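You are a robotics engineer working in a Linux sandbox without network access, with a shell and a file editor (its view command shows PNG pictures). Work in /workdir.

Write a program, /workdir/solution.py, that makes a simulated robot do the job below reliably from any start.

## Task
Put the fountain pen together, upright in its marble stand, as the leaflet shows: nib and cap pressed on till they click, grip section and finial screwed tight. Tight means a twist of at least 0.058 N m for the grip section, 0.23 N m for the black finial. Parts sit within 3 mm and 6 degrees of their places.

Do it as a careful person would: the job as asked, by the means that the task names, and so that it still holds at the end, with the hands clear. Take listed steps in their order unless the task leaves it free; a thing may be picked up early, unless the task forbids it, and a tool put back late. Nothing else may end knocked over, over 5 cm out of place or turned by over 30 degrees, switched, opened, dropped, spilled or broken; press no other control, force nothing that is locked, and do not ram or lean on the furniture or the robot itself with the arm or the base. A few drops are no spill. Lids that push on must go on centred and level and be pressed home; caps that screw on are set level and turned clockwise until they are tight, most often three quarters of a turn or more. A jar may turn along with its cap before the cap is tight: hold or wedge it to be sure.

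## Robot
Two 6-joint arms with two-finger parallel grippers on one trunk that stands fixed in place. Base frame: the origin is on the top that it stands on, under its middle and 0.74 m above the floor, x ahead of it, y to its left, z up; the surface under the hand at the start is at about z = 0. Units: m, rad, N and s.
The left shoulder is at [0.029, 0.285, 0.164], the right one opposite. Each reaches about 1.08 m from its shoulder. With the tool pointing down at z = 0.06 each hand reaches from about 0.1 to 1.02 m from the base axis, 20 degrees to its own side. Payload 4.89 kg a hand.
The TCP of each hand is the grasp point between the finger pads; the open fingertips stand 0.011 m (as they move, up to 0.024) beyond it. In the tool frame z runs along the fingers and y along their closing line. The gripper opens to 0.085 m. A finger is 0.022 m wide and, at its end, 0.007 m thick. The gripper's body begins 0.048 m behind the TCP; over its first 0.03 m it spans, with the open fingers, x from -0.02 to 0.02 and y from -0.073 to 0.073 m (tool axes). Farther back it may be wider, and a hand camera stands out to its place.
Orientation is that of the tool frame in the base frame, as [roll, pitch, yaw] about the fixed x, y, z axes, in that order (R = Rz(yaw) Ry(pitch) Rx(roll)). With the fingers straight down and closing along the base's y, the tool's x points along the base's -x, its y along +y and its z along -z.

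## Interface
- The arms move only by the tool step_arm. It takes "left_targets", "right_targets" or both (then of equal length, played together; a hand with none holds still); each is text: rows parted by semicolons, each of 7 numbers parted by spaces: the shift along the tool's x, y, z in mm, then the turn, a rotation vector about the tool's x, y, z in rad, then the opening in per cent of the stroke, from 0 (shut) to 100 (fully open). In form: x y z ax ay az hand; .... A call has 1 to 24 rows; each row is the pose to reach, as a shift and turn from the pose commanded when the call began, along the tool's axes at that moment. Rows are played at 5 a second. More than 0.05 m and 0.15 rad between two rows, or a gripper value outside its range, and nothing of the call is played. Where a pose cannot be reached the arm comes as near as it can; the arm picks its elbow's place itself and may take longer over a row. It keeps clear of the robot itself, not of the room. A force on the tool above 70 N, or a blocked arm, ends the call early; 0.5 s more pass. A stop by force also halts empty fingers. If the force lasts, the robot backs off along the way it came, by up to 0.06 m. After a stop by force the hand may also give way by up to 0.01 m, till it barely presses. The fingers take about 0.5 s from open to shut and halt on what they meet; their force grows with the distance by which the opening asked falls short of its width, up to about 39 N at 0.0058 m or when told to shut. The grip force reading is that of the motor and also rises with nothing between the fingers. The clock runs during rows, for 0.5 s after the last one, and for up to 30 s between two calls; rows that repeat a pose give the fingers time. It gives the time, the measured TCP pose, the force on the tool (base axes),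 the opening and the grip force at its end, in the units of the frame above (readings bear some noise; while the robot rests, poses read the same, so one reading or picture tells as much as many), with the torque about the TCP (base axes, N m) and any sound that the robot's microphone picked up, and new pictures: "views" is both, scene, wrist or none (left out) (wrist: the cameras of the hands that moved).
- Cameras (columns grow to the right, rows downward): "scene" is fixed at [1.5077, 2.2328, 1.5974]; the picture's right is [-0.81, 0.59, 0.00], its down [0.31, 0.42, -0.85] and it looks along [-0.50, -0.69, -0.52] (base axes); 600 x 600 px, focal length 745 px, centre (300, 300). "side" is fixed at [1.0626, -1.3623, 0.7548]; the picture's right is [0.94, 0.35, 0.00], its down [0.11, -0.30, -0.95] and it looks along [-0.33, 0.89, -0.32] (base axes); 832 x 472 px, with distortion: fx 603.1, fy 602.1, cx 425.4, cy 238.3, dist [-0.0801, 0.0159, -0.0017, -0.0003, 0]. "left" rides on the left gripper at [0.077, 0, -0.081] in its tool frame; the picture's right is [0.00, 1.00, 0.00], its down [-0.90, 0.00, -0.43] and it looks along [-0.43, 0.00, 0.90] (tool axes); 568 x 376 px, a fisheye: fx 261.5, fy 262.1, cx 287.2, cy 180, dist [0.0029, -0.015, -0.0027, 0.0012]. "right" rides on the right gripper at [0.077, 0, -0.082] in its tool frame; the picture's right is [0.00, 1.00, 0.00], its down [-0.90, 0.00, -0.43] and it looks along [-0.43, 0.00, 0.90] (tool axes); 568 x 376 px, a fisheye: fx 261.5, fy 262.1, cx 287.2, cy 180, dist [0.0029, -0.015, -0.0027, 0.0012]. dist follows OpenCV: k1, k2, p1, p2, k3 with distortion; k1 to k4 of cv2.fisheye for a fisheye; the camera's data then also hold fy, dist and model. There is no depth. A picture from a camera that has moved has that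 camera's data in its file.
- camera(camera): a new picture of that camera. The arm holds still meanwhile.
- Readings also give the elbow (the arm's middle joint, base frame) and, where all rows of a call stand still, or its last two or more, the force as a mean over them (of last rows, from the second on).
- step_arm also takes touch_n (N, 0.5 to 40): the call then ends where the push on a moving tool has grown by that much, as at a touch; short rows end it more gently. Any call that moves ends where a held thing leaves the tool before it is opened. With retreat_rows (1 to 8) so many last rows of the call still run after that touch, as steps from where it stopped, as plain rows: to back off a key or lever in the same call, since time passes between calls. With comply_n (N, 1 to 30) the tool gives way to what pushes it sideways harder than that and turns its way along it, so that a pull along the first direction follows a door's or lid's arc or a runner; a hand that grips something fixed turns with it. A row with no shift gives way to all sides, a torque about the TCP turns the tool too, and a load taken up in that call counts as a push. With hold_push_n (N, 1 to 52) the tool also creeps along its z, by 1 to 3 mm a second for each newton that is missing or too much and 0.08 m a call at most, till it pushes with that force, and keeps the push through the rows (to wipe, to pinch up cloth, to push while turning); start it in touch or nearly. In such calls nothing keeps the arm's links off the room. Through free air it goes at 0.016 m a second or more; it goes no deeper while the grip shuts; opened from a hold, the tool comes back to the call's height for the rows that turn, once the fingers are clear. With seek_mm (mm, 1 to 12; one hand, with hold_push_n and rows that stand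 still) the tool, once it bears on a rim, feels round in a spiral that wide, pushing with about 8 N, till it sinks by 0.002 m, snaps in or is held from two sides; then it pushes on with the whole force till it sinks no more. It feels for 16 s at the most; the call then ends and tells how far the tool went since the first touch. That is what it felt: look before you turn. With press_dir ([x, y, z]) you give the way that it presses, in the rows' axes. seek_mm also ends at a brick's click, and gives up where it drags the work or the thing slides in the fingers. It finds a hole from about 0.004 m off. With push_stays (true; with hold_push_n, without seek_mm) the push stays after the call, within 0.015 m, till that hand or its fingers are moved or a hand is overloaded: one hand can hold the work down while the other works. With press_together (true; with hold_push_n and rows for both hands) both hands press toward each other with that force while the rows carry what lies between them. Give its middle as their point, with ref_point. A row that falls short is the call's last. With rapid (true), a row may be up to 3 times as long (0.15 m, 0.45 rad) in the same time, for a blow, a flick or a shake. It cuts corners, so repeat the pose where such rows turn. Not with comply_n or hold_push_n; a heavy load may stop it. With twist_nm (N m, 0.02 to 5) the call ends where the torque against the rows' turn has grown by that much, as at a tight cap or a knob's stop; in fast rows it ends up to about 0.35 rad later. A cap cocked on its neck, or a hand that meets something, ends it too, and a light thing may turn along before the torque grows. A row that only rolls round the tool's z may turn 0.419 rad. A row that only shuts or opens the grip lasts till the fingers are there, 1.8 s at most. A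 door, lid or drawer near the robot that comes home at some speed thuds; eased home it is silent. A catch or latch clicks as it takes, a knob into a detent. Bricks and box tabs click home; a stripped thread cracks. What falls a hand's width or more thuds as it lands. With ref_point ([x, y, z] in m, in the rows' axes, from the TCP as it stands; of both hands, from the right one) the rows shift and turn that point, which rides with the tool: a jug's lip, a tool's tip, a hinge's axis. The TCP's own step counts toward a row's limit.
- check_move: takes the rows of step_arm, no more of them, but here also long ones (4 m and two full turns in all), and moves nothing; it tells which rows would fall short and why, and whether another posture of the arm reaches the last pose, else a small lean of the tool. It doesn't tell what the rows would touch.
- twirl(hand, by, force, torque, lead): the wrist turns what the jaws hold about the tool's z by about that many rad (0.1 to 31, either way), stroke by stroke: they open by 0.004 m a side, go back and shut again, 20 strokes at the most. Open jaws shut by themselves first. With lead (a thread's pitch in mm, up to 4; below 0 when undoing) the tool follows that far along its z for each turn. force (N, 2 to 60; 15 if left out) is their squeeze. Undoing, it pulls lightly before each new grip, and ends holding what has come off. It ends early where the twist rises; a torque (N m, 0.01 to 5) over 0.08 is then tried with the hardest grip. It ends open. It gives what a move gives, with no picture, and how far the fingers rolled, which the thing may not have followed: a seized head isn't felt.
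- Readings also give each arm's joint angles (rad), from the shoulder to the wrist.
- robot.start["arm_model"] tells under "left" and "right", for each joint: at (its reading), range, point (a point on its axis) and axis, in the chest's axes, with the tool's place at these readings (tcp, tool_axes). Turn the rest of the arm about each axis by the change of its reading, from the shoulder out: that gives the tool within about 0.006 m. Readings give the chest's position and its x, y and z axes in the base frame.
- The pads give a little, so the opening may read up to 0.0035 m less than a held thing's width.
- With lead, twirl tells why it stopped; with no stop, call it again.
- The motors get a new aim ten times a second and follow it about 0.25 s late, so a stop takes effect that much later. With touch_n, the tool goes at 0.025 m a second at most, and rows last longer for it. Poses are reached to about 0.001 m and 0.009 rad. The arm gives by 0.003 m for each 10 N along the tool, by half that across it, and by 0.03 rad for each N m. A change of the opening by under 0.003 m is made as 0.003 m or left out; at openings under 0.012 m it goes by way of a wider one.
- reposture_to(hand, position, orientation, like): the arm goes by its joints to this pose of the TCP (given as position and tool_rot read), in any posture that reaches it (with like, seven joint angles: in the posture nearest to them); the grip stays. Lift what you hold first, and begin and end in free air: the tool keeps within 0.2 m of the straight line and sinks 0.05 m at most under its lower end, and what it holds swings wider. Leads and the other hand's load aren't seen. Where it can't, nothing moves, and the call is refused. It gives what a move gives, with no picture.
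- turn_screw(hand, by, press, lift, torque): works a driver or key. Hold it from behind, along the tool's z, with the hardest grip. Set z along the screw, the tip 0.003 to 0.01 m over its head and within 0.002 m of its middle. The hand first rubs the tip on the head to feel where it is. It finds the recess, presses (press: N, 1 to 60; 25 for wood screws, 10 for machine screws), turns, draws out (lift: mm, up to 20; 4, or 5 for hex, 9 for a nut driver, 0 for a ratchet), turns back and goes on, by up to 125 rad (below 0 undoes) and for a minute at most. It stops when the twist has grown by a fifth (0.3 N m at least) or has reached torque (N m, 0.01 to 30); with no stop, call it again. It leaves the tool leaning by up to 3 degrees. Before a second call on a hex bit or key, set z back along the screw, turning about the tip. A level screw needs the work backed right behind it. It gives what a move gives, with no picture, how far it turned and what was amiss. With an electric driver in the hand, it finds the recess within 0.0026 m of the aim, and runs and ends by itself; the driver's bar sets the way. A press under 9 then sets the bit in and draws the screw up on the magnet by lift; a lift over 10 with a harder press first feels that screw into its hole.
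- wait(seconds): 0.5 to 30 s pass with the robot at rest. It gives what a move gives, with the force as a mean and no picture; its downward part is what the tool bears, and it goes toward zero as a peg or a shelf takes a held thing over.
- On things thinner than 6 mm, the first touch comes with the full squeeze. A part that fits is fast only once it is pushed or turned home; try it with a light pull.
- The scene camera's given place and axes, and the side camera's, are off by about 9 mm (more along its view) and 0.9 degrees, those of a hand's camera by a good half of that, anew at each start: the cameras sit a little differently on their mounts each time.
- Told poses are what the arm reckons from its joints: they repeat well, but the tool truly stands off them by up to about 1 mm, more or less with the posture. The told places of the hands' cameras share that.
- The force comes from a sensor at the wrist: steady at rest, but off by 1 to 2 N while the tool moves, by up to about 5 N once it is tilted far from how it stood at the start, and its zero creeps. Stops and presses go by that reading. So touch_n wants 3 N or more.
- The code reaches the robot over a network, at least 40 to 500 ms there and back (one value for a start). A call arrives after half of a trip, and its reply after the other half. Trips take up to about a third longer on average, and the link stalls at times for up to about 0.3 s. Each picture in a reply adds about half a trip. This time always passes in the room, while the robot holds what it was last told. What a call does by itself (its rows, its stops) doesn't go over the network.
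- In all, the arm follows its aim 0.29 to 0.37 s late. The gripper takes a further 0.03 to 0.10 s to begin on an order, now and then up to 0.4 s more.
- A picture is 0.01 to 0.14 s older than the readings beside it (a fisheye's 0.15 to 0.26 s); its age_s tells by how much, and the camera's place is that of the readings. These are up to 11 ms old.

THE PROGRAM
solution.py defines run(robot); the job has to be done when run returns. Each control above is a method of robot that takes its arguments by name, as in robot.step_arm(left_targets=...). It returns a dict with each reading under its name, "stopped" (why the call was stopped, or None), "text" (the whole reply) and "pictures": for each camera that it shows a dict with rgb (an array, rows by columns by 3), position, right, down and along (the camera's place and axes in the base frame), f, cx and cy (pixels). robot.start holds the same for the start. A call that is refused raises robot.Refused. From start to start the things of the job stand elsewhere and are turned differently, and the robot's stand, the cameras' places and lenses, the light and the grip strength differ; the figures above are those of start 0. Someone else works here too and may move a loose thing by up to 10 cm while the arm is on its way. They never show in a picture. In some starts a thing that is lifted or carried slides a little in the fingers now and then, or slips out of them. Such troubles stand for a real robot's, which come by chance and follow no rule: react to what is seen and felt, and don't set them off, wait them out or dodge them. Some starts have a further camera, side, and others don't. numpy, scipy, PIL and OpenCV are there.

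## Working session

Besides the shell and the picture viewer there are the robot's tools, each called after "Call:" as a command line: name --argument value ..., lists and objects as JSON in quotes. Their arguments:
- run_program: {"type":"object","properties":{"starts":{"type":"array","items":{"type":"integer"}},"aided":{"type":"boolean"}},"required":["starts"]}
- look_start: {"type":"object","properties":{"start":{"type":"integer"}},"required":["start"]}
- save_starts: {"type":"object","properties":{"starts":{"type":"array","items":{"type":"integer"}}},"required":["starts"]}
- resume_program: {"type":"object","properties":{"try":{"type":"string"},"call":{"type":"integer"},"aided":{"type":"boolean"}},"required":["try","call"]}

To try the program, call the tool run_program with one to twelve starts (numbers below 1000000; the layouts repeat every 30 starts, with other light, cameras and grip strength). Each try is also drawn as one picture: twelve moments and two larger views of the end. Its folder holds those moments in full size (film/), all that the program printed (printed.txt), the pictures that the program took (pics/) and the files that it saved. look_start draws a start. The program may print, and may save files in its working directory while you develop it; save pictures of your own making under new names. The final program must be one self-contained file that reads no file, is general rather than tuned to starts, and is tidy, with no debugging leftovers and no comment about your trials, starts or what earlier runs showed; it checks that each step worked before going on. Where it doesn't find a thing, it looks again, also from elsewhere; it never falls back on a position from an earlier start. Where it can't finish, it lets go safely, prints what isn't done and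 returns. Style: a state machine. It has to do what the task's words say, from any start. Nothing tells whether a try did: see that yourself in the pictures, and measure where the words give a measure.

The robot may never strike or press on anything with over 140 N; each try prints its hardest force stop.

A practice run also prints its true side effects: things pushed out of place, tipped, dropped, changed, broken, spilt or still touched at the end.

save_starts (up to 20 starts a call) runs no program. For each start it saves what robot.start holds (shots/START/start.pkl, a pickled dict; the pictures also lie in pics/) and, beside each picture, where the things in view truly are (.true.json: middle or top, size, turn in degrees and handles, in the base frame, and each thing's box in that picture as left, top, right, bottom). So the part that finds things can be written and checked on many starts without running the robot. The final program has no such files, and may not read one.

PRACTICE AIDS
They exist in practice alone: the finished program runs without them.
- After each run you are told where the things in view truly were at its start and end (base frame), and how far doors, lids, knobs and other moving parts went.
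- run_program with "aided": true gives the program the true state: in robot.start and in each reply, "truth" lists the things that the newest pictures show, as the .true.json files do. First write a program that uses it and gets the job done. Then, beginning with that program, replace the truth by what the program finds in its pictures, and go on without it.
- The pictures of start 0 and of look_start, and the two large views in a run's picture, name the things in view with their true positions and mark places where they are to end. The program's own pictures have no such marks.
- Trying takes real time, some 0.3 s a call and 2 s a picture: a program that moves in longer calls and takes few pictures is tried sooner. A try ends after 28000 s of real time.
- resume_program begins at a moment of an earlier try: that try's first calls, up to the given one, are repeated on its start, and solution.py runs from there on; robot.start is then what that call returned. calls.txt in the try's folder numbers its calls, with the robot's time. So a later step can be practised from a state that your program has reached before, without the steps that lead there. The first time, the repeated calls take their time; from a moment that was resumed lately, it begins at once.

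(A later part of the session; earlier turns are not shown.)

```bash
cd /workdir && cat src/s30_view.py src/s40_arm.py src/s50_rig.py
```

```text
# ---------------------------------------------------------------------------
# Pictures of the hand cameras, and fitting shapes to their edges
# ---------------------------------------------------------------------------

FAR = 9.0
GLEAM = np.array([1.7, 1.5, 1.1])     # gold that mirrors a lamp
BLUR = 0.5      # by so many pixels a body may look too large or too small


def likeness(image):
    """For each material, how much each pixel of a balanced picture looks like it."""
    r, g, b = cv2.GaussianBlur(image, (0, 0), 0.7).transpose(2, 0, 1) + 0.05
    light = (r + g + b) / 3
    maps = np.zeros((len(COLOURS), *light.shape), np.float32)
    maps[MAT] = ramp(np.abs(np.log(r / b)), 0.3, 0.15) * ramp(light, 0.45, 0.65) * ramp(light, 1.35, 1.15)
    streak = cv2.morphologyEx(np.minimum(b / g, 1), cv2.MORPH_BLACKHAT, np.ones((9, 9)))
    maps[GOLD] = np.maximum(ramp(b / g, 0.58, 0.38), ramp(streak, 0.12, 0.3)) * ramp(r / g, 0.85, 1.0)
    maps[WOOD] = ramp(r / b, 1.3, 1.7)
    maps[TEAL] = ramp(r / g, 0.78, 0.55) * ramp(b / g, 1.3, 1.1)
    maps[BLACK] = ramp(np.maximum(np.maximum(r, g), b), 0.68, 0.42) * (1 - maps[TEAL])
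    maps[BLUE] = ramp(b / g, 1.2, 1.5)
    maps[WHITE] = ramp(light, 1.15, 1.35) * ramp(b / r, 0.55, 0.7)
    return maps


class View:
    """One picture, with its lens, the camera's pose and how the hands stood."""

    def __init__(self, picture, hand, tools, widths):
        self.hand, self.tools, self.widths = hand, tools, widths
        self.rgb = np.asarray(picture["rgb"], np.float32)
        self.focal = np.array([picture["f"], picture.get("fy", picture["f"])])
        self.centre = np.array([picture["cx"], picture["cy"]])
        self.dist = np.asarray(picture["dist"], float)
        self.T = pose(picture["position"], axes(picture["along"], picture["right"]))
        self.image = self.maps = self.broad = None
        self.size = np.array(self.rgb.shape[1::-1])

    def bend(self, theta):
        s = theta * theta
        k = self.dist
        return theta * (1 + s * (k[0] + s * (k[1] + s * (k[2] + s * k[3]))))

    def pixel(self, local):
        r = np.hypot(local[..., 0], local[..., 1]) + 1e-12
        return self.centre + self.focal * local[..., :2] * (self.bend(np.arctan2(r, local[..., 2])) / r)[..., None]

    def project(self, points):
        return self.pixel(apply(inv(self.T), points))

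    def rays(self, pixels):
        xy = (pixels - self.centre) / self.focal
        r = np.hypot(xy[..., 0], xy[..., 1]) + 1e-12
        table = np.linspace(0, 1.4, 400)
        theta = np.interp(r, self.bend(table), table)
        local = np.concatenate([xy * (np.sin(theta) / r)[..., None], np.cos(theta)[..., None]], -1)
        return local @ self.T[:3, :3].T

    def shows(self, pixels, border=4):
        """Which pixels lie inside the picture and its image circle."""
        inside = ((pixels > border) & (pixels < self.size - 1 - border)).all(-1)
        return inside & (np.linalg.norm(pixels - self.centre, axis=-1) < 0.49 * self.size[0] - border)

    def balance(self, points, grey=None):
        """Scale the colours so that the mat, on which most of some points lie, reads (1, 1, 1).

        grey is the mat's colour in this camera's last picture; the new one is given back."""
        pixels = self.project(points)
        column, row = pixels[self.shows(pixels)].astype(int).T
        rgb = cv2.blur(self.rgb, (3, 3))[row, column] + 1
        rgb = rgb[rgb[:, 1] > 45]
        chroma = np.log(rgb / rgb[:, 1:2])
        if grey is None:
            blueness = chroma[:, 2] - chroma[:, 0]
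            like = blueness > np.percentile(blueness, 85) - 0.1 if len(rgb) else blueness > 0
        else:
            like = np.abs(chroma - np.log(grey / grey[1])).max(1) < 0.07
        if like.sum() > 40:
            grey = np.exp(np.median(chroma[like], axis=0)) * np.percentile(rgb[like, 1], 60)
        self.develop(np.full(3, 128.0) if grey is None else grey)
        return grey

    def develop(self, grey):
        self.image = (self.rgb / grey).astype(np.float32)
        self.maps = likeness(self.image)
        reach = 0.02 * self.focal[0] / max(self.T[2, 3], 0.1) / 4
        self.broad = np.array([cv2.GaussianBlur(cv2.resize(m, tuple(self.size // 4 + 1), interpolation=cv2.INTER_AREA),
                                                (0, 0), reach) for m in self.maps])

    def hands(self):
        return [(hand_shape(self.widths[hand]), self.tools[hand]) for hand in HANDS]

    def clear_depth(self, bodies):
        """For each pixel, how far the view is clear of some bodies; not at all, outside the picture."""
        coarse = np.dstack(np.meshgrid(np.arange(1.5, self.size[0], 4), np.arange(1.5, self.size[1], 4)))
        depth = trace(bodies, self.T[:3, 3], self.rays(coarse).reshape(-1, 3))[0].reshape(coarse.shape[:2])
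        depth = np.where(self.shows(coarse), np.minimum(depth, FAR), 0)
        return cv2.erode(cv2.resize(depth, tuple(self.size), interpolation=cv2.INTER_NEAREST), np.ones((3, 3)))

    def sample(self, pixels):
        pixels = pixels.astype(np.float32)
        return cv2.remap(self.image, pixels[..., 0], pixels[..., 1], cv2.INTER_LINEAR,
                         borderMode=cv2.BORDER_REPLICATE)


def expected_edges(view, bodies, count):
    """The edges that the first so many bodies should show among all of them."""
    eye = view.T[:3, 3]
    owner, local, world, tangent = [], [], [], []
    for index, (shape, T) in enumerate(bodies[:count]):
        gap = 2.5 * max(np.linalg.norm(apply(T, shape.middle) - eye), 0.04) / view.focal[0]
        points, tangents = shape.outline(apply(inv(T), eye), gap)
        owner.append(np.full(len(points), index))
        local.append(points)
        world.append(apply(T, points))
        tangent.append(tangents @ T[:3, :3].T)
    owner, local, world, tangent = (np.concatenate(a) for a in (owner, local, world, tangent))
    pixels = view.project(world)
    along = view.project(world + 1e-5 * tangent) - pixels
    normal = along[:, ::-1] * [1, -1] / (np.linalg.norm(along, axis=1, keepdims=True) + 1e-12)
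    keep = view.shows(pixels)
    owner, local, world, pixels, normal = (a[keep] for a in (owner, local, world, pixels, normal))
    probes = pixels + np.array([-1.6, -0.08, 0.08, 1.6])[:, None, None] * normal
    depth, material, _ = (a.reshape(4, -1) for a in trace(bodies, eye, view.rays(probes).reshape(-1, 3)))
    in_front = np.abs(np.minimum(depth[1], depth[2]) - np.linalg.norm(world - eye, axis=1)) < 2.5 * MM
    contrast = np.abs(COLOURS[material[1]] - COLOURS[material[2]]).max(1) > 0.3
    contrast |= (material[1:3] == VOID).any(0) & (material[1] != material[2])
    keep = in_front & contrast & (material != DIM).all(0) & (material[0] == material[1]) & (material[2] == material[3])
    flip = depth[1] > depth[2]
    normal = np.where(flip[:, None], -normal, normal)
    inner, outer = np.where(flip, material[[2, 1]], material[[1, 2]])
    return tuple(a[keep] for a in (owner, local, pixels, normal, inner, outer))


def falls(colours, a, b):
    """How steeply each row of colours goes over from a to b; not at all, where these are alike."""
    spread = 0.03 * np.eye(3) + 0.1 * (a[:, :, None] * a[:, None] + b[:, :, None] * b[:, None])
    weights = np.linalg.solve(spread, (a - b)[..., None])[..., 0]
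    contrast = (weights * (a - b)).sum(1, keepdims=True)
    level = (colours * weights[:, None]).sum(2) * (contrast > 1) / (contrast + 1e-6)
    return (level[:, :-4] + level[:, 1:-3] - level[:, 3:-1] - level[:, 4:]) / 2


def seek_edges(view, pixels, normal, inner, outer, span):
    """How far along its normal each edge is really found, and how clearly (0: not at all)."""
    offsets = np.arange(-span - 2, span + 2.01, 0.5)
    across = pixels[:, None] + offsets[:, None] * normal[:, None]
    beside = 0.7 * (normal[:, ::-1] * [1, -1])[:, None]
    colours = (view.sample(across) + view.sample(across + beside) + view.sample(across - beside)) / 3
    behind = np.where((outer == VOID)[:, None], colours[:, -4:].mean(1), COLOURS[outer])
    fall = falls(colours, COLOURS[inner], behind)
    gleams = (inner == GOLD) & ((colours[:, :len(offsets) // 2] > 0.85 * GLEAM).all(2).mean(1) > 0.3) & (outer != WHITE)
    fall = np.where(gleams[:, None], falls(colours, np.tile(GLEAM, (len(inner), 1)), behind), fall)
    offsets = offsets[2:-2]
    before, here, after = fall[:, :-2], fall[:, 1:-1], fall[:, 2:]
    merit = np.where((here >= before) & (here > after), here, 0) * np.exp(-0.5 * (offsets[1:-1] / (span + 1)) ** 2)
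    column, row = np.moveaxis(np.clip(across + 0.5, 0, view.size - 1).astype(int), -1, 0)
    like = view.maps[inner[:, None], row, column]
    rows, best = np.arange(len(pixels)), (merit * (0.25 + np.maximum(like[:, :-6] - like[:, 6:], 0))).argmax(1)
    before, here, after = before[rows, best], here[rows, best], after[rows, best]
    found = offsets[1:-1][best] + 0.25 * (before - after) / np.minimum(before - 2 * here + after, -1e-6)
    clear = (merit[rows, best] > 0.08) & view.shows(pixels + found[:, None] * normal, 2)
    return np.where(clear, found, 0), np.where(clear, np.minimum(here / 0.3, 1), 0)


class Fit:
    """Fits parameters so that the edges of a model lie on those in some pictures.

    model(x) gives for each view the camera's pose, the bodies to fit and those that are only
    in the way or behind.  x starts at zero; sigma is how far each entry is likely to be off.
    """

    def __init__(self, views, model, sigma, spans=(6, 4, 2.5, 2, 2)):
        self.views, self.model = views, model
        sigma = np.asarray(sigma, float)
        self.x = np.zeros(len(sigma))
        for span in spans:
            self.match(span)
            base = self.residuals(self.x)
            J = np.column_stack([(self.residuals(self.x + 1e-3 * s * e) - base) / 1e-3 for s, e in zip(sigma, np.eye(len(sigma)))]
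                                + list(self.illusions()))
            prior, error = np.pad(self.x / sigma, (0, J.shape[1] - len(sigma))), base
            for scale in np.geomspace(span, 0.2 * span, 6):
                w = self.weight / (1 + (error / scale) ** 2) ** 2
                step = -np.linalg.solve(J.T @ (w[:, None] * J) + np.eye(len(prior)), J.T @ (w * base) + prior)
                error = base + J @ step
            self.x = self.x + step[:len(sigma)] * sigma
        self.agrees = np.exp(-(error / 0.9) ** 2) * (self.weight > 0)

    def match(self, span):
        self.edges, weight = [], []
        for view, (camera, fitted, rest) in zip(self.views, self.model(self.x)):
            kept, view.T = view.T, camera
            owner, local, pixels, normal, inner, outer = expected_edges(view, fitted + rest, len(fitted))
            found = clear = np.zeros(0)
            if len(owner):
                found, clear = seek_edges(view, pixels, normal, inner, outer, span)
            view.T = kept
            self.edges.append((owner, local, pixels + found[:, None] * normal, normal))
            weight.append(clear * np.where(outer == VOID, 0.5, 1.0))
        self.weight = np.concatenate(weight)
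        self.owner = np.concatenate([edges[0] for edges in self.edges])
        self.seen_by = np.concatenate([np.full(len(e[0]), i) for i, e in enumerate(self.edges)])

    def illusions(self):
        """How the residuals change where a body looks thicker or larger in one picture than it is."""
        pixels, normal = (np.vstack([edges[i] for edges in self.edges]) for i in (2, 3))
        outline = 100 * self.seen_by + self.owner
        for own in outline == np.unique(outline)[:, None]:
            outward = pixels - pixels[own].mean(0)
            yield BLUR * own
            yield BLUR * own * (outward * normal).sum(1) / np.sqrt((outward[own] ** 2).sum(1).mean() + 1)

    def residuals(self, x):
        out = []
        for view, (camera, fitted, _), (owner, local, target, normal) in zip(self.views, self.model(x), self.edges):
            T = (inv(camera) @ np.array([T for _, T in fitted]))[owner]
            pixels = view.pixel((T[:, :3, :3] @ local[..., None])[..., 0] + T[:, :3, 3])
            out.append(((pixels - target) * normal).sum(1))
        return np.concatenate(out)

    def support(self, body=None, view=None):
        """The share of the expected edges that were found in place, and their number."""
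        chosen = np.ones(len(self.owner), bool)
        if body is not None:
            chosen &= self.owner == body
        if view is not None:
            chosen &= self.seen_by == view
        found = self.agrees[chosen].sum()
        return found / max(chosen.sum(), 1), found


# ---------------------------------------------------------------------------
# The arms: joints, and room to move in
# ---------------------------------------------------------------------------

class Arm:
    """Joint model of an arm in its usual posture: elbow up, wrist not flipped."""

    UPPER, FORE, SHOULDER, ASIDE, WRIST, TOOL = 0.425, 0.392, 0.138, 0.134, 0.1, 0.242

    def __init__(self, start, hand):
        model = start["arm_model"][hand]
        self.mirror = np.array([1.0, -SIDE[hand], 1.0])
        self.base = (np.array(model["point"][0]) + start["chest position"]) * self.mirror
        self.low, self.high = np.delete(np.array(model["range"]), 2, axis=0).T + [[0.06], [-0.06]]
        self.low[2], self.low[4], self.high[4] = 0.3, 0.3, np.pi - 0.3

    def forward(self, q):
        """The tool's pose, and the line through the middles of the links."""
        out, side = heading(np.degrees(q[0])), heading(np.degrees(q[0]) + 90)
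        elbow = self.base + self.UPPER * (np.sin(q[1]) * out + np.cos(q[1]) * EZ)
        wrist = elbow + self.FORE * (np.sin(q[1] + q[2]) * out + np.cos(q[1] + q[2]) * EZ)
        dip = q[1] + q[2] - q[3]
        link = np.cos(dip) * out - np.sin(dip) * EZ
        centre = wrist + self.ASIDE * side + self.WRIST * link
        z = np.cos(q[4]) * side - np.sin(q[4]) * (np.sin(dip) * out + np.cos(dip) * EZ)
        x = -np.cos(q[5]) * link - np.sin(q[5]) * np.cross(z, link)
        chain = np.array([self.base + self.SHOULDER * side, elbow + self.SHOULDER * side, elbow, wrist,
                          wrist + self.ASIDE * side, wrist + self.ASIDE * side - 0.02 * link, centre,
                          centre - 0.02 * z, centre + 0.13 * z])
        return pose((centre + self.TOOL * z) * self.mirror, axes(z * self.mirror, x * self.mirror)), chain * self.mirror

    def ahead(self, q):
        """How far the wrist is out from the base's axis; near it, the arm would have to swing round."""
        return self.UPPER * np.sin(q[1]) + self.FORE * np.sin(q[1] + q[2]) + self.WRIST * np.cos(q[1] + q[2] - q[3])

    def joints(self, T, strict=True):
        """Joint angles for a pose of the tool, or None; strictly, only inside their ranges."""
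        x, z = T[:3, 0] * self.mirror, T[:3, 2] * self.mirror
        centre = T[:3, 3] * self.mirror - self.TOOL * z - self.base
        radius = np.hypot(*centre[:2])
        if radius < self.ASIDE + 0.05:
            return None
        pan = np.arctan2(centre[1], centre[0]) - np.arcsin(self.ASIDE / radius)
        out, side = heading(np.degrees(pan)), heading(np.degrees(pan) + 90)
        dip = np.arctan2(-z @ out, -z[2])
        link = np.cos(dip) * out - np.sin(dip) * EZ
        wrist = centre - self.WRIST * link
        ahead, up = wrist @ out, wrist[2]
        cosine = (ahead ** 2 + up ** 2 - self.UPPER ** 2 - self.FORE ** 2) / (2 * self.UPPER * self.FORE)
        if abs(cosine) > 1:
            return None
        elbow = np.arccos(cosine)
        lift = np.arctan2(ahead, up) - np.arctan2(self.FORE * np.sin(elbow), self.UPPER + self.FORE * cosine)
        q = np.array([pan, lift, elbow, (lift + elbow - dip + 1.33) % (2 * np.pi) - 1.33,
                      np.arccos(np.clip(z @ side, -1, 1)), np.arctan2(-x @ np.cross(z, link), -x @ link)])
        return q if not strict or ((q > self.low) & (q < self.high)).all() else None


LINKS = [(0.054, 22), (0.064, 4), (0.046, 12), (0.048, 5), (0.048, 1), (0.046, 4), (0.046, 1), (0.046, 6)]
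LONG_LINKS = slice(0, 43)


def link_balls(chain):
    """Balls (x, y, z, radius) that cover an arm down to its gripper, its shoulder's cap and its elbow's berth."""
    inward = chain[1] - chain[2]
    return np.vstack([np.r_[chain[0] + 0.15 * inward, 0.06], np.r_[chain[1] + 0.2 * inward, 0.09]]
                     + [np.c_[a + np.outer(np.arange(n + 1) / n, b - a), np.full(n + 1, radius)]
                        for a, b, (radius, n) in zip(chain, chain[1:], LINKS)])


def finger_tip(width):
    """How far beyond the TCP the fingers end at an opening."""
    return -0.0327 + np.sqrt(0.05715 ** 2 - (width / 2 - 0.0064) ** 2)


def hand_balls(width):
    """Balls that cover a gripper at an opening, in the tool's frame; its pads are bare points."""
    w, tip = width / 2 / MM, finger_tip(width) / MM
    knuckle = np.array([w + 29, tip - 46])
    elbow = np.array([63 + 0.05 * w, -58 - 0.52 * w])
    finger = [(x, w + y, tip - z, 0) for x in (-11, -5.5, 0, 5.5, 11) for y in (0, 7.5) for z in (0, 5, 11, 18, 27, 37)]
    finger += [(x, w + 10, tip - z, 4.5) for x in (-4, 4) for z in (9, 16, 23, 30)]
    finger += [(x, w + y, tip - 45, 8) for x in (-12, 0, 12) for y in (10, 24)]
    finger += [(x, *(knuckle + t * (elbow - knuckle)), 8) for x in (-10, 10) for t in (0.25, 0.5, 0.75, 1)]
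    finger += [(x, (w + 10) * (1 - t) + 14 * t, (tip - 45) * (1 - t) - 70 * t, 9) for x in (-12, 12) for t in (0.33, 0.66)]
    finger += [(0, 22, -70, 24), (0, 45, -72, 16)]
    body = [(0, 0, -100, 40), (-48, 0, -92, 21), (-48, 0, -112, 21), (52, 0, -104, 10), (66, 0, -98, 10), (83, 0, -92, 22)]
    finger = np.array(finger)
    return np.vstack([finger, finger * [1, -1, 1, 1], body]) * MM


@functools.lru_cache(maxsize=64)
def hand_shape(width):
    """A gripper as the cameras see it: only the inner faces of its pads give edges."""
    w, tip = width / 2 / MM + 0.08, finger_tip(width) / MM
    finger = [(-10.3, 10.3, w, w + 1.3, tip - 37.5, tip, PAD), (-10.31, 10.31, w + 1.3, w + 7.5, tip - 37.5, tip + 0.01, DIM),
              (-9, 9, w + 6, w + 17, tip - 42, tip - 2, DIM), (-22, 22, w - 1, w + 39, tip - 55, tip - 39, DIM),
              (-20, 20, 0, 75, -90, tip - 50, DIM)]
    mirrored = [(x0, x1, -y0, -y1, *rest) for x0, x1, y0, y1, *rest in finger]
    return Shape(boxes=finger + mirrored + [(-42, 42, -42, 42, -290, -50, DIM), (-70, 100, -20, 20, -125, -95, DIM)])


def placed(T, balls):
    return np.c_[apply(T, balls[:, :3]), balls[:, 3]]


class Solids:
    """Boxes (pose, half sizes) and drums (pose, radius, half height), each with a margin to keep."""

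    def __init__(self, boxes=(), drums=()):
        self.boxes, self.drums = list(boxes), list(drums)
        items = self.boxes + [(T, (r, r, half), margin) for T, r, half, margin in drums]
        frames = np.array([inv(T) for T, _, _ in items])
        self.R, self.p = frames[:, :3, :3], frames[:, :3, 3:]
        self.half = np.array([half for _, half, _ in items])[..., None]
        self.margin = np.array([margin for _, _, margin in items])[:, None]

    @classmethod
    def of(cls, bodies, boxes=()):
        """The solids that cover some (shape, pose) bodies, along with further boxes."""
        return cls([*boxes, *[(T @ pose(middle), half, 0.0) for shape, T in bodies for middle, half in shape.boxes()]],
                   [(T @ pose(z * EZ), r, half, 0.0) for shape, T in bodies for z, r, half in shape.drums()])

    def distances(self, points):
        """From each solid, less its margin, to each point."""
        d = np.abs(self.R @ points.T + self.p)
        drums = d[len(self.boxes):]
        drums[:, 0] = np.sqrt(drums[:, 0] ** 2 + drums[:, 1] ** 2)
        drums[:, 1] = -1.0
        d -= self.half
        return np.sqrt((np.maximum(d, 0) ** 2).sum(1)) + np.minimum(d.max(1), 0) - self.margin

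    def room(self, balls):
        return (self.distances(balls[:, :3]) - balls[:, 3]).min()

    def near(self, point, reach):
        close = self.distances(point[None])[:, 0] < reach
        return Solids(itertools.compress(self.boxes, close), list(itertools.compress(self.drums, close[len(self.boxes):])))


def room_between(a, b):
    """The least distance between two sets of balls."""
    square = (a[:, :3] ** 2).sum(1)[:, None] + (b[:, :3] ** 2).sum(1) - 2 * a[:, :3] @ b[:, :3].T
    return (np.sqrt(np.maximum(square, 0)) - a[:, 3:] - b[:, 3]).min()


# ---------------------------------------------------------------------------
# The robot: readings, rows and pictures
# ---------------------------------------------------------------------------

STROKE = 0.085
SHORT = "the arm fell short"
MOUNT = pose([0.077, 0, -0.081], axes([-0.4307, 0, 0.9025], EY))


class Trouble(Exception):
    """A step did not work."""


class Moved(Trouble):
    """The board or the stand is not where it was."""


class Rig:
    def __init__(self, robot):
        self.robot = robot
        self.read = dict(robot.start)
        self.arms = {hand: Arm(robot.start, hand) for hand in HANDS}
        self.offset = {hand: np.zeros(3) for hand in HANDS}
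        self.mount = {hand: MOUNT for hand in HANDS}
        self.grey = {hand: None for hand in HANDS}
        self.opening = {hand: min(self.width(hand), STROKE) for hand in HANDS}
        self.heard = ""

    def call(self, name, **arguments):
        try:
            reply = getattr(self.robot, name)(**arguments)
        except self.robot.Refused as refusal:
            raise Trouble(f"{name} was refused: {refusal}") from None
        self.read.update(reply)
        self.heard += str(reply.get("heard") or "")
        return reply

    def tool(self, hand):
        R = Rotation.from_euler("xyz", self.read[hand + "_tool_rot"]).as_matrix()
        return pose(self.offset[hand] + self.read[hand + "_position"], R)

    def width(self, hand):
        return self.read[hand + "_grip_width"]

    def force(self, hand):
        return np.array(self.read[hand + "_contact_force"])

    def torque(self, hand):
        return np.array(self.read[hand + "_wrist_torque"])

    def rows(self, hand, steps, openings=None, **options):
        """Play rows, each a pose in the tool's present frame; the jaws stay as they are, or take an opening in each.

        Like the other moves, it gives why it was stopped, or None."""
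        openings = openings or [self.opening[hand]] * len(steps)
        self.opening[hand] = openings[-1]
        text = ";".join("%.2f %.2f %.2f %.4f %.4f %.4f %.1f" % (*T[:3, 3] / MM, *rotvec(T), 100 * min(opening / STROKE, 1))
                        for T, opening in zip(steps, openings))
        goal = self.tool(hand) @ steps[-1]
        stopped = self.call("step_arm", **{hand + "_targets": text}, **options)["stopped"]
        miss = inv(goal) @ self.tool(hand)
        far = np.linalg.norm(miss[:3, 3]) > 0.015 or np.linalg.norm(rotvec(miss)) > 0.15
        return stopped or (SHORT if far else None)

    def play(self, hand, poses, **options):
        """Follow poses, one to a row."""
        for first in range(0, len(poses), 22):
            here = inv(self.tool(hand))
            if stopped := self.rows(hand, [here @ T for T in poses[first:first + 22]], **options):
                return stopped
        return None

    def slide(self, hand, goal, step=0.012, **options):
        """Go straight to a pose, by rows of a given length."""
        here = self.tool(hand)
        way = inv(here) @ goal
        count = int(max(np.linalg.norm(way[:3, 3]) / step, np.linalg.norm(rotvec(way)) / 0.1)) + 1
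        return self.play(hand, [blend(here, goal, (i + 1) / count) for i in range(count)], **options)

    def shift(self, hand, by, step=0.012, **options):
        """Move by a vector from the commanded pose, so that a settled aim is kept."""
        count = int(np.linalg.norm(by) / step) + 1
        for first in range(0, count, 24):
            way = self.tool(hand)[:3, :3].T @ by / count
            if stopped := self.rows(hand, [pose(way * (i + 1)) for i in range(min(24, count - first))], **options):
                return stopped
        return None

    def settle(self, hand, goal, point, within=0.00025, tries=12):
        """Bring a point of the tool over where a goal has it.  Small steps only take along with a
        larger one, so the tool bobs up and down meanwhile."""
        for attempt in range(tries):
            self.slide(hand, shifted(goal, 0.002 * (attempt % 2) * EZ))
            miss = apply(self.tool(hand), point) - apply(goal, point)
            if np.linalg.norm(miss[:2]) < within + 0.00004 * attempt:
                break

    def jaws(self, hand, opening):
        return self.rows(hand, [pose()] * 2, [opening] * 2)

    def mend_posture(self, hand, refuge):
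        """If an arm has left its usual posture, take it to a pose in that posture."""
        arm = self.arms[hand]
        usual = arm.joints(self.tool(hand), strict=False)
        if usual is None or np.abs(usual - np.delete(self.read[hand + "_joint angles"], 2)).max() > 0.3:
            self.call("reposture_to", hand=hand, position=refuge[:3, 3].tolist(),
                      orientation=Rotation.from_matrix(refuge[:3, :3]).as_euler("xyz").tolist(),
                      like=np.insert(arm.joints(refuge), 2, 0).tolist())

    def look(self, hand, mat_points):
        picture = self.call("camera", camera=hand)["pictures"][hand]
        view = View(picture, hand, {h: self.tool(h) for h in HANDS}, {h: self.width(h) for h in HANDS})
        view.T = view.tools[hand] @ self.mount[hand]
        self.grey[hand] = view.balance(mat_points, self.grey[hand])
        return view
```

```bash
cd /workdir && cat src/s60_plan.py src/s70_find.py
```

```text
# ---------------------------------------------------------------------------
# What is where, and ways for the arms among it
# ---------------------------------------------------------------------------

class Scene:
    """Where things are believed to be.

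    site: the board's first pose, from which the surroundings are reckoned;
    loose: the poses of parts that lie about; pen: those of parts on the stand, in its frame;
    held: for a hand, its part and that part's pose in the tool; untouched: the parts that may still
    stand in their holders, even where the pictures leave that in doubt."""

    def __init__(self):
        self.site = self.board = self.stand = None
        self.loose, self.pen, self.held = {}, {}, {}
        self.untouched = {part for part in PARTS if part.holder is not None}

    def move_board(self, board):
        carried = board @ inv(self.board)
        self.board, self.stand = board, carried @ self.stand
        self.loose = {part: carried @ T for part, T in self.loose.items()}

    def pegs(self):
        return [(shape, self.board @ T) for shape, T in PEGS]

    def on_stand(self, without=()):
        return [(shape, self.stand @ T) for shape, T in STAND + [(p.shape, T) for p, T in self.pen.items() if p not in without]]

    def lying_about(self, without=()):
        return [(part.shape, T) for part, T in self.loose.items() if part not in without]

    def bodies(self, without=()):
        """The pegs, the stand and the parts that are not in a hand, as (shape, pose)."""
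        return self.pegs() + self.on_stand(without) + self.lying_about(without)

    def solids(self, without=(), blanket=0.0):
        """With a blanket, the mat counts as so much higher, for what may lie on it unseen."""
        doubtful = [(part.shape, self.board @ part.holder) for part in PARTS if part in self.untouched and part not in without]
        boxes = [(self.site @ T, half, margin) for T, half, margin in SURROUNDINGS]
        return Solids.of(self.bodies(without) + doubtful, boxes + [(self.board @ MAT_BOX[0], MAT_BOX[1], blanket)])

    def on_axis(self, height, spin=0.0):
        return self.stand @ pose(height * EZ) @ turn(EZ, spin)


def arm_balls(arm, q, gripper):
    T, chain = arm.forward(q)
    return link_balls(chain), placed(T, gripper)


class Space:
    """The room that one arm has at an opening, with a load (part, pose in the tool) or without."""

    TRANSIT = 0.015

    def __init__(self, rig, hand, solids, width, load=None, other=None):
        self.arm, self.solids, self.other = rig.arms[hand], solids, other
        self.gripper = hand_balls(width)
        if load is not None:
            self.gripper = np.vstack([placed(load[1], load[0].balls), self.gripper])

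    def balls(self, T):
        return np.vstack(arm_balls(self.arm, self.arm.joints(T, strict=False), self.gripper))

    def room_at(self, q):
        links, gripper = arm_balls(self.arm, q, self.gripper)
        balls = np.vstack([links, gripper])
        room = min(self.solids.room(balls), room_between(gripper, links[LONG_LINKS]) - 0.025, self.arm.ahead(q) - 0.16)
        return room if self.other is None else min(room, room_between(balls, self.other) - 0.004)

    def room(self, *poses):
        """The least room at some poses; it is -1 where one is out of reach."""
        joints = [self.arm.joints(T) for T in poses]
        return -1.0 if any(q is None for q in joints) else min(self.room_at(q) for q in joints)

    def leg(self, a, b, pace=1.0):
        """Joint angles on a straight way, a row apart, slow at both ends."""
        poses = [self.arm.forward(a + t * (b - a))[0] for t in np.linspace(0, 1, 9)]
        steps = [inv(A) @ B for A, B in zip(poses, poses[1:])]
        rows = 8 * max(max(np.linalg.norm(S[:3, 3]) / 0.044, np.linalg.norm(rotvec(S)) / 0.135) for S in steps)
        speeds = np.array([0.25, 0.6] + [1.0] * int(max(rows * pace - 0.5, 0)) + [0.6, 0.25])
        return [a + t * (b - a) for t in np.cumsum(speeds) / speeds.sum()]

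    def route(self, start, goal):
        """Poses, a row apart, along a free way; None if none is found."""
        ends = [self.arm.joints(start, strict=False), self.arm.joints(goal)]
        if ends[0] is None or ends[1] is None or self.room_at(ends[1]) < 0:
            return None
        slack = [self.room_at(q) - 0.001 for q in ends]

        def clear(q):
            allowed = [room + 0.05 * np.abs(q - end).max() for room, end in zip(slack, ends)]
            return self.room_at(q) >= min(self.TRANSIT, *allowed)

        def free(corners):
            return all(clear(q) for a, b in zip(corners, corners[1:]) for q in self.leg(a, b, pace=2.5))

        def exits(T, q):
            """(rank, joint angles) at a pose, and at poses drawn up and back from it."""
            drawn = [self.arm.joints(shifted(backed(T, back), up * EZ)) for back, up in ((0, 0.05), (0, 0.11), (0.08, 0.05), (0.1, 0.17))]
            return [(rank, q) for rank, q in enumerate([q] + drawn) if q is not None]

        pairs = itertools.product(exits(start, ends[0]), exits(goal, ends[1]))
        detours = [(a[1], b[1]) for a, b in sorted(pairs, key=lambda pair: pair[0][0] + pair[1][0])]
        chance = np.random.default_rng(0)
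        for attempt in range(len(detours) + 150):
            first, last = detours[attempt % len(detours)]
            between = []
            if attempt >= len(detours):
                via = first + chance.uniform(0.2, 0.8) * (last - first) + chance.normal(0, 0.1 + attempt / 250, 6)
                between = [np.clip(via, self.arm.low, self.arm.high)]
            corners = [ends[0], first, *between, last, ends[1]]
            corners = [ends[0]] + [b for a, b in zip(corners, corners[1:]) if np.abs(b - a).max() > 1e-6]
            if all(clear(q) for q in between) and free(corners):
                way = [self.arm.forward(q)[0] for a, b in zip(corners, corners[1:]) for q in self.leg(a, b)]
                return way or [goal]
        return None


BLANKET = 0.018


class Mover:
    """Takes the hands from place to place."""

    PARKED = {hand: pose([0.32, 0.29 * SIDE[hand], 0.52]) @ aimed(0, 0) for hand in HANDS}

    def __init__(self, rig, scene):
        self.rig, self.scene = rig, scene

    def swept(self, hand, poses, width=None):
        """Balls that cover an arm and its load in some poses."""
        space = Space(self.rig, hand, None, self.rig.width(hand) if width is None else width, self.scene.held.get(hand))
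        return np.vstack([space.balls(T) for T in poses])

    def space(self, hand, width, without=(), other=None, load=None, blanket=0.0):
        """other: balls that cover the other arm; if none are given, it is taken to be parked."""
        if other is None:
            other = self.swept(OTHER[hand], [self.PARKED[OTHER[hand]]], STROKE)
        return Space(self.rig, hand, self.scene.solids(without, blanket), width, load, other)

    def try_go(self, hand, goal, opening=None):
        """Go to a pose, if there is a free way; the jaws go to an opening meanwhile."""
        rig = self.rig
        opening = rig.opening[hand] if opening is None else opening
        other = self.swept(OTHER[hand], [rig.tool(OTHER[hand])])
        space = self.space(hand, max(opening, rig.width(hand)), other=other, load=self.scene.held.get(hand), blanket=BLANKET)
        way = space.route(rig.tool(hand), goal)
        if way is None:
            return False
        rig.opening[hand] = opening
        stopped = rig.play(hand, way)
        if stopped not in (None, SHORT):
            raise Trouble(f"the {hand} arm was stopped on its way: {stopped}")
        return not stopped

    def go(self, hand, goal, opening=None):
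        """The same; the other arm makes way if it has to, and if it is idle."""
        other = OTHER[hand]
        return self.try_go(hand, goal, opening) or (self.rig.opening[other] > 0 and self.park(other) and self.try_go(hand, goal, opening))

    def park(self, hand):
        """Gives whether the hand has moved."""
        there = np.linalg.norm((self.rig.tool(hand) - self.PARKED[hand])[:3, 3]) < 0.02
        return not there and self.try_go(hand, self.PARKED[hand])


# ---------------------------------------------------------------------------
# Finding the board and the parts in pictures
# ---------------------------------------------------------------------------

VIEW_SIGMA = [0.0004] * 3 + [0.001] * 3
AROUND = np.array([EX, -EX, EY, -EY])
RING = np.array([[x, y, 0] for x in (-1, 0, 1) for y in (-1, 0, 1) if x or y])
PEG_MIDDLES = np.array([apply(T, shape.middle) for shape, T in PEGS])
# Points by whose colours the stand and the board are found.
STAND_MARKS = [(RING * [0.03, 0.04, 0] + 0.022 * EZ, WHITE), (np.outer([0.034, 0.042, 0.05], EZ), GOLD),
               (RING * [0.065, 0.075, 0], MAT)]
PEG_MARKS = [(PEG_MIDDLES, WOOD), (PEG_MIDDLES * [1, 1, 0] - 0.035 * EX, MAT)]


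def mat_points(board):
    return apply(board, grid(np.arange(-0.15, 0.18, 0.01), np.arange(-0.35, 0.36, 0.01), [0.0]))


class Search:
    """Scores poses of a body by the colours in some pictures, leaving out what other bodies hide."""

    def __init__(self, views, hiding=()):
        self.views = views
        self.depths = [view.clear_depth(view.hands() + list(hiding)) for view in views]

    def pixels(self, index, points, alone=False):
        """Rows and columns of some points in a picture, and which show there (alone: with no other body behind)."""
        view = self.views[index]
        column, row = np.moveaxis(np.clip(view.project(points) + 0.5, 0, view.size - 1).astype(int), -1, 0)
        needed = FAR if alone else np.linalg.norm(points - view.T[:3, 3], axis=-1)
        return row, column, self.depths[index][row, column] >= needed

    def best_views(self, part, T):
        """The indices of the three nearest pictures that show enough of a part."""
        points = apply(T, part.skin[::7])
        distances = [np.linalg.norm(view.T[:3, 3] - part.middle(T)) for view in self.views]
        return [index for index in np.argsort(distances) if self.pixels(index, points)[2].mean() > 0.4][:3]

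    def colour(self, index, part, T):
        """How well a picture has a part's colours where it should show it."""
        view = self.views[index]
        points, materials = surface(part.shape, T, view.T[:3, 3])
        row, column, shows = self.pixels(index, apply(T, points))
        return view.maps[materials, row, column][shows].sum() / (shows.sum() + 1)

    def shares(self, poses, points, materials, surround=0.0):
        """For each pose, how well some points look like their materials (more than their surroundings do)."""
        world = points @ poses[:, :3, :3].transpose(0, 2, 1) + poses[:, None, :3, 3]
        like, shown = [], []
        for index, view in enumerate(self.views):
            row, column, shows = self.pixels(index, world, alone=True)
            like.append(view.maps[materials, row, column] - surround * view.broad[materials, row // 4, column // 4])
            shown.append(shows)
        like, shown = np.array(like), np.array(shown)
        return (like * shown).sum((0, 2)) / (shown.sum((0, 2)) + 0.1) * np.minimum(shown.any(0).mean(1) + 0.4, 1)


def find_marks(views, marks, yaws):
    """The pose, on the mat's level, in which some (points, material) marks look most like their materials; or None."""
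    search = Search(views)

    def best(xs, ys, yaws):
        poses = np.array([turn(EZ, yaw) for yaw in yaws])[None].repeat(len(xs) * len(ys), 0)
        poses[:, :, :3, 3] = grid(xs, ys, [MAT_TOP])[:, None]
        poses = poses.reshape(-1, 4, 4)
        merit = np.prod([search.shares(poses, *group) + 0.05 for group in marks], axis=0)
        return poses[merit.argmax()], merit.max()

    rough = best(np.arange(0.3, 0.8, 0.006), np.arange(-0.35, 0.35, 0.006), sorted(yaws, key=abs))[0]
    near = np.arange(-0.012, 0.0121, 0.002)
    T, merit = best(rough[0, 3] + near, rough[1, 3] + near, spin_of(rough) + np.array(sorted(range(-12, 13), key=abs)))
    return T if merit > 0.47 ** len(marks) else None


def calibrate(rig, scene, views):
    """Fit the board's pose, how the cameras sit on the hands, and how far the hands stand off their told poses."""
    sigma = [0.01, 0.01, 0.02] + ([0.001, 0.001, 0.0004] + [0.005] * 3 + [0.01] * 3) * 2 + VIEW_SIGMA * len(views)

    def unpack(x):
        by_hand = dict(zip(HANDS, x[3:21].reshape(2, 9)))
        return (scene.board @ planar(*x[:3]), {hand: by_hand[hand][:3] for hand in HANDS},
                {hand: rig.mount[hand] @ nudge(by_hand[hand][3:]) for hand in HANDS})

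    def model(x):
        board, offset, mount = unpack(x)
        fixtures = [(shape, board @ T) for shape, T in PEGS + STAND]
        rest = [(SHEET, board)] + [(part.shape, board @ part.holder) for part in PARTS if part.holder is not None]
        out = []
        for view, error in zip(views, x[21:].reshape(-1, 6)):
            tool = shifted(view.tools[view.hand], offset[view.hand]) @ nudge(error)
            out.append((tool @ mount[view.hand], [(hand_shape(view.widths[view.hand]), tool)] + fixtures, rest))
        return out

    fit = Fit(views, model, sigma, spans=(14, 12, 10, 8, 6, 4, 3, 2, 2))
    for view, (camera, fitted, _) in zip(views, model(fit.x)):
        view.T, view.tools[view.hand] = camera, fitted[0][1]
    scene.board, offset, rig.mount = unpack(fit.x)
    scene.site = scene.stand = scene.board
    rig.offset = {hand: rig.offset[hand] + offset[hand] for hand in HANDS}
    return fit


def track(T, bodies, rest, views, doubt=1.0):
    """The pose of some bodies on the level, followed where pictures show them a little elsewhere; None if far off."""
    def model(x):
        carried = [(shape, T @ planar(*x[:3]) @ inv(T) @ place) for shape, place in bodies]
        return [(view.T @ nudge(error), carried, rest + view.hands()) for view, error in zip(views, x[3:].reshape(-1, 6))]

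    fit = Fit(views, model, [0.004, 0.004, 0.01 * doubt] + VIEW_SIGMA * len(views), spans=(10, 7, 5, 3, 2))
    share, count = fit.support()
    if share > 0.45 and count > 60 and np.linalg.norm(fit.x[:3] * [1, 1, 0.2]) > 0.002:
        return T @ planar(*fit.x[:3])
    return T if share > 0.3 or len(fit.owner) < 120 else None


def follow(scene, views, doubt=1.0):
    """Check the poses of the board and the stand against some pictures."""
    board = track(scene.board, scene.pegs(), scene.on_stand() + scene.lying_about() + [(SHEET, scene.board)], views, doubt)
    if board is None:
        raise Moved("the board is not where it was")
    scene.move_board(board)
    stand = track(scene.stand, scene.on_stand(), scene.pegs() + scene.lying_about() + [(SHEET, board)], views, doubt)
    if stand is None:
        raise Moved("the stand is not where it was")
    scene.stand = stand


def surface(shape, T, eye):
    """Points on a shape as an eye sees it, and their materials."""
    eye = apply(inv(T), eye)
    line = np.linspace(-shape.reach, shape.reach, 60)
    rays = unit(shape.middle + grid(line, line, [0.0]) @ axes(shape.middle - eye, [0.3, 0.5, 0.8]).T - eye)
    depth, material = shape.cast(eye, rays)
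    hit = np.flatnonzero(np.isfinite(depth))
    weight = np.bincount(material[hit])[material[hit]] ** -0.5
    chosen = np.random.default_rng(0).choice(hit, 64, p=weight / weight.sum())
    return eye + rays[chosen] * depth[chosen, None], material[chosen]


def ground(board, points):
    """The height of what lies under some points: the marble, the mat or the top."""
    local = apply(inv(board), points)[..., :2]
    on = [((local > shape.bounds[0, :2]) & (local < shape.bounds[1, :2])).all(-1) for shape in (MARBLE, SHEET)]
    return np.select(on, [MAT_TOP + MARBLE.bounds[1, 2], MAT_TOP], 0.0)


def sunk(part, T, board):
    """How deep a part in some pose would reach into what lies under it."""
    points = apply(T, part.balls[:, :3])
    inset = [ground(board, points + by) for by in 3 * MM * AROUND]
    return (np.min(inset, axis=0) - points[:, 2]).max()


def guesses(part, search, board):
    """(merit, pose) for the ways in which a part may lie where the pictures show its colour."""
    found = []
    for rest in [*part.rests, *part.slants]:
        points, materials = surface(part.shape, rest, EZ)
        colour = np.bincount(materials).argmax()
        own = apply(rest, points[materials == colour])
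        anchor = own[np.linalg.norm(own - own.mean(0), axis=1).argmin()]
        spots = []
        for view, depth in zip(search.views, search.depths):
            rays = view.rays(np.argwhere((view.maps[colour] > 0.6) & (depth >= FAR))[:, ::-1].astype(float))
            rays = rays[rays[:, 2] < -0.45]
            for level in (0.0, MAT_TOP, MAT_TOP + MARBLE.bounds[1, 2]):
                hits = view.T[:3, 3] + rays * ((level + anchor[2] - view.T[2, 3]) / rays[:, 2:])
                hits[:, 2] = level
                local = np.abs(apply(inv(board), hits)[:, :2] - [0.01, 0])
                borne = np.abs([ground(board, hits + by) - level for by in 0.012 * AROUND]).min(0) < MM
                spots.append(hits[borne & (local < [0.2, 0.5]).all(1)])
        spots = np.vstack(spots)
        spots = spots[np.unique((spots[:, :2] // 0.0025) @ [1, 1000], return_index=True)[1]]
        if not len(spots):
            continue
        at_spots = np.tile(pose(anchor[2] * EZ), (len(spots), 1, 1))
        at_spots[:, :3, 3] += spots
        spots = spots[np.argsort(-search.shares(at_spots, MM * AROUND, colour, 1.0))[:300]]
        yaws = [0] if abs(rest[2, 2]) > 0.99 and not part.front else np.arange(0, 360, 10)
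        poses = np.array([turn(EZ, yaw) @ shifted(rest, -anchor * [1, 1, 0]) for yaw in yaws])[None].repeat(len(spots), 0)
        poses[:, :, :3, 3] += spots[:, None]
        rough = search.shares(poses.reshape(-1, 4, 4), points[:16], materials[:16], 1.0).reshape(len(spots), -1)
        poses = poses[np.arange(len(spots))[:, None], np.argsort(-rough)[:, :3]].reshape(-1, 4, 4)
        found += zip(search.shares(poses, points, materials, 1.0), poses)
    return sorted(found, key=lambda guess: -guess[0])


def apart(part, A, B):
    return np.linalg.norm(part.middle(A) - part.middle(B))


def alike(part, A, B):
    """Whether two poses of a part are near enough to lead to the same fit."""
    turned_alike = angle(A[:3, 2], B[:3, 2]) < 30 and not (part.front and angle(A[:3, 0], B[:3, 0]) > 50)
    return turned_alike and apart(part, A, B) < 0.007


def levelled(part, T):
    """A pose tipped about the part's middle into the nearest of its rests."""
    up, ups = T[2, :3], [rest[2, :3] for rest in part.rests]
    if not part.front:
        ups = [np.hypot(*u[:2]) * heading(azimuth_of(up)) + u[2] * EZ for u in ups]
    nearest = max(ups, key=lambda u: u @ up)
    axis = np.cross(nearest, up)
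    return T @ about(part.shape.middle, [0, 0, 0, *axis / (np.linalg.norm(axis) + 1e-12) * np.radians(angle(nearest, up))])


def grounded(part, T, board):
    return shifted(T, sunk(part, T, board) * EZ)


def settled(part, T, board):
    """A fitted pose, put exactly into a rest if it is near enough to one."""
    rest = grounded(part, levelled(part, T), board)
    near = angle(rest[:3, 2], T[:3, 2]) < 5 and angle(rest[:3, 0], T[:3, 0]) < 18 and apart(part, rest, T) < 0.002
    return rest if near else T


def refine(part, T, views, others, level=False):
    """Fit a loose part's pose, or only slide it on the level; the last picture counts as exact."""
    middle = part.middle(T)
    sigma = [0.003, 0.003, 1e-6, 1e-6, 1e-6, 0.1, 1e-6] if level else [0.003, 0.003, 0.001, 0.08, 0.08, 0.15, 0.3]
    sigma[6] = sigma[6] if part.front else 1e-6
    rests = [others + view.hands() for view in views]

    def placed_by(x):
        return about(middle, x[:6]) @ T @ pose(R=rot(x[6] * EZ))

    def model(x):
        body, errors = [(part.shape, placed_by(x))], np.append(x[7:], [0, 0, 0]).reshape(-1, 3)
        return [(shifted(view.T, error), body, rest) for view, error, rest in zip(views, errors, rests)]

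    fit = Fit(views, model, sigma + [0.0004] * 3 * (len(views) - 1), spans=(5, 3.5, 2.5, 2, 2))
    return placed_by(fit.x), fit


def sightings(part, search, board, fixed):
    """(merit, pose) of the places where the pictures may show a loose part, among bodies known for sure."""
    starts, solids = [], Solids.of(fixed)
    for merit, T in guesses(part, search, board):
        if merit < 0.15 or len(starts) == 16:
            break
        near = [other for other in starts if apart(part, T, other) < 0.035]
        if len(near) < 6 and not any(alike(part, T, other) for other in near):
            starts.append(T)

    def judge(start, at_home=False):
        views = search.best_views(part, start)
        if not views:
            return 0.0, start
        T, fit = refine(part, start, [search.views[i] for i in views[::-1]], fixed + [(SHEET, board)], level=at_home)
        share, count = fit.support()
        colour = np.mean(sorted(search.colour(i, part, T) for i in views)[-2:])
        depth, room = sunk(part, T, board), solids.room(placed(T, part.balls))
        likely = 1.3 if at_home else ramp(depth, -0.02, -0.004) * ramp(depth, 0.007, 0.003) * ramp(room, -0.005, -0.002)
        return share * min(count / 25, 1) * (0.3 + 0.7 * colour) * likely, T

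    found = sorted(map(judge, starts), key=lambda sighting: -sighting[0])
    found += [judge(part.end_for_end(T)) for _, T in found[:2] if part in (GRIP, FINIAL)]
    return found if part.holder is None else [judge(board @ part.holder, at_home=True)] + found


def locate(scene, views, parts):
    """For each of some loose parts that the pictures may show: (merit, pose).  No two get the same thing."""
    fixed = scene.bodies(without=parts)
    search = Search(views, [body for body in fixed if body[0] is not MARBLE])
    found = [(merit, part, T) for part in parts for merit, T in sightings(part, search, scene.board, fixed)]
    seen = {}
    for merit, part, T in sorted(found, key=lambda sighting: -sighting[0]):
        taken = [Solids.of([(other.shape, place)]).distances(apply(T, part.skin)).min(0) < MM
                 for other, (_, place) in seen.items()]
        if part not in seen and all(inside.mean() < 0.15 for inside in taken):
            seen[part] = merit, settled(part, T, scene.board)
    return seen
```

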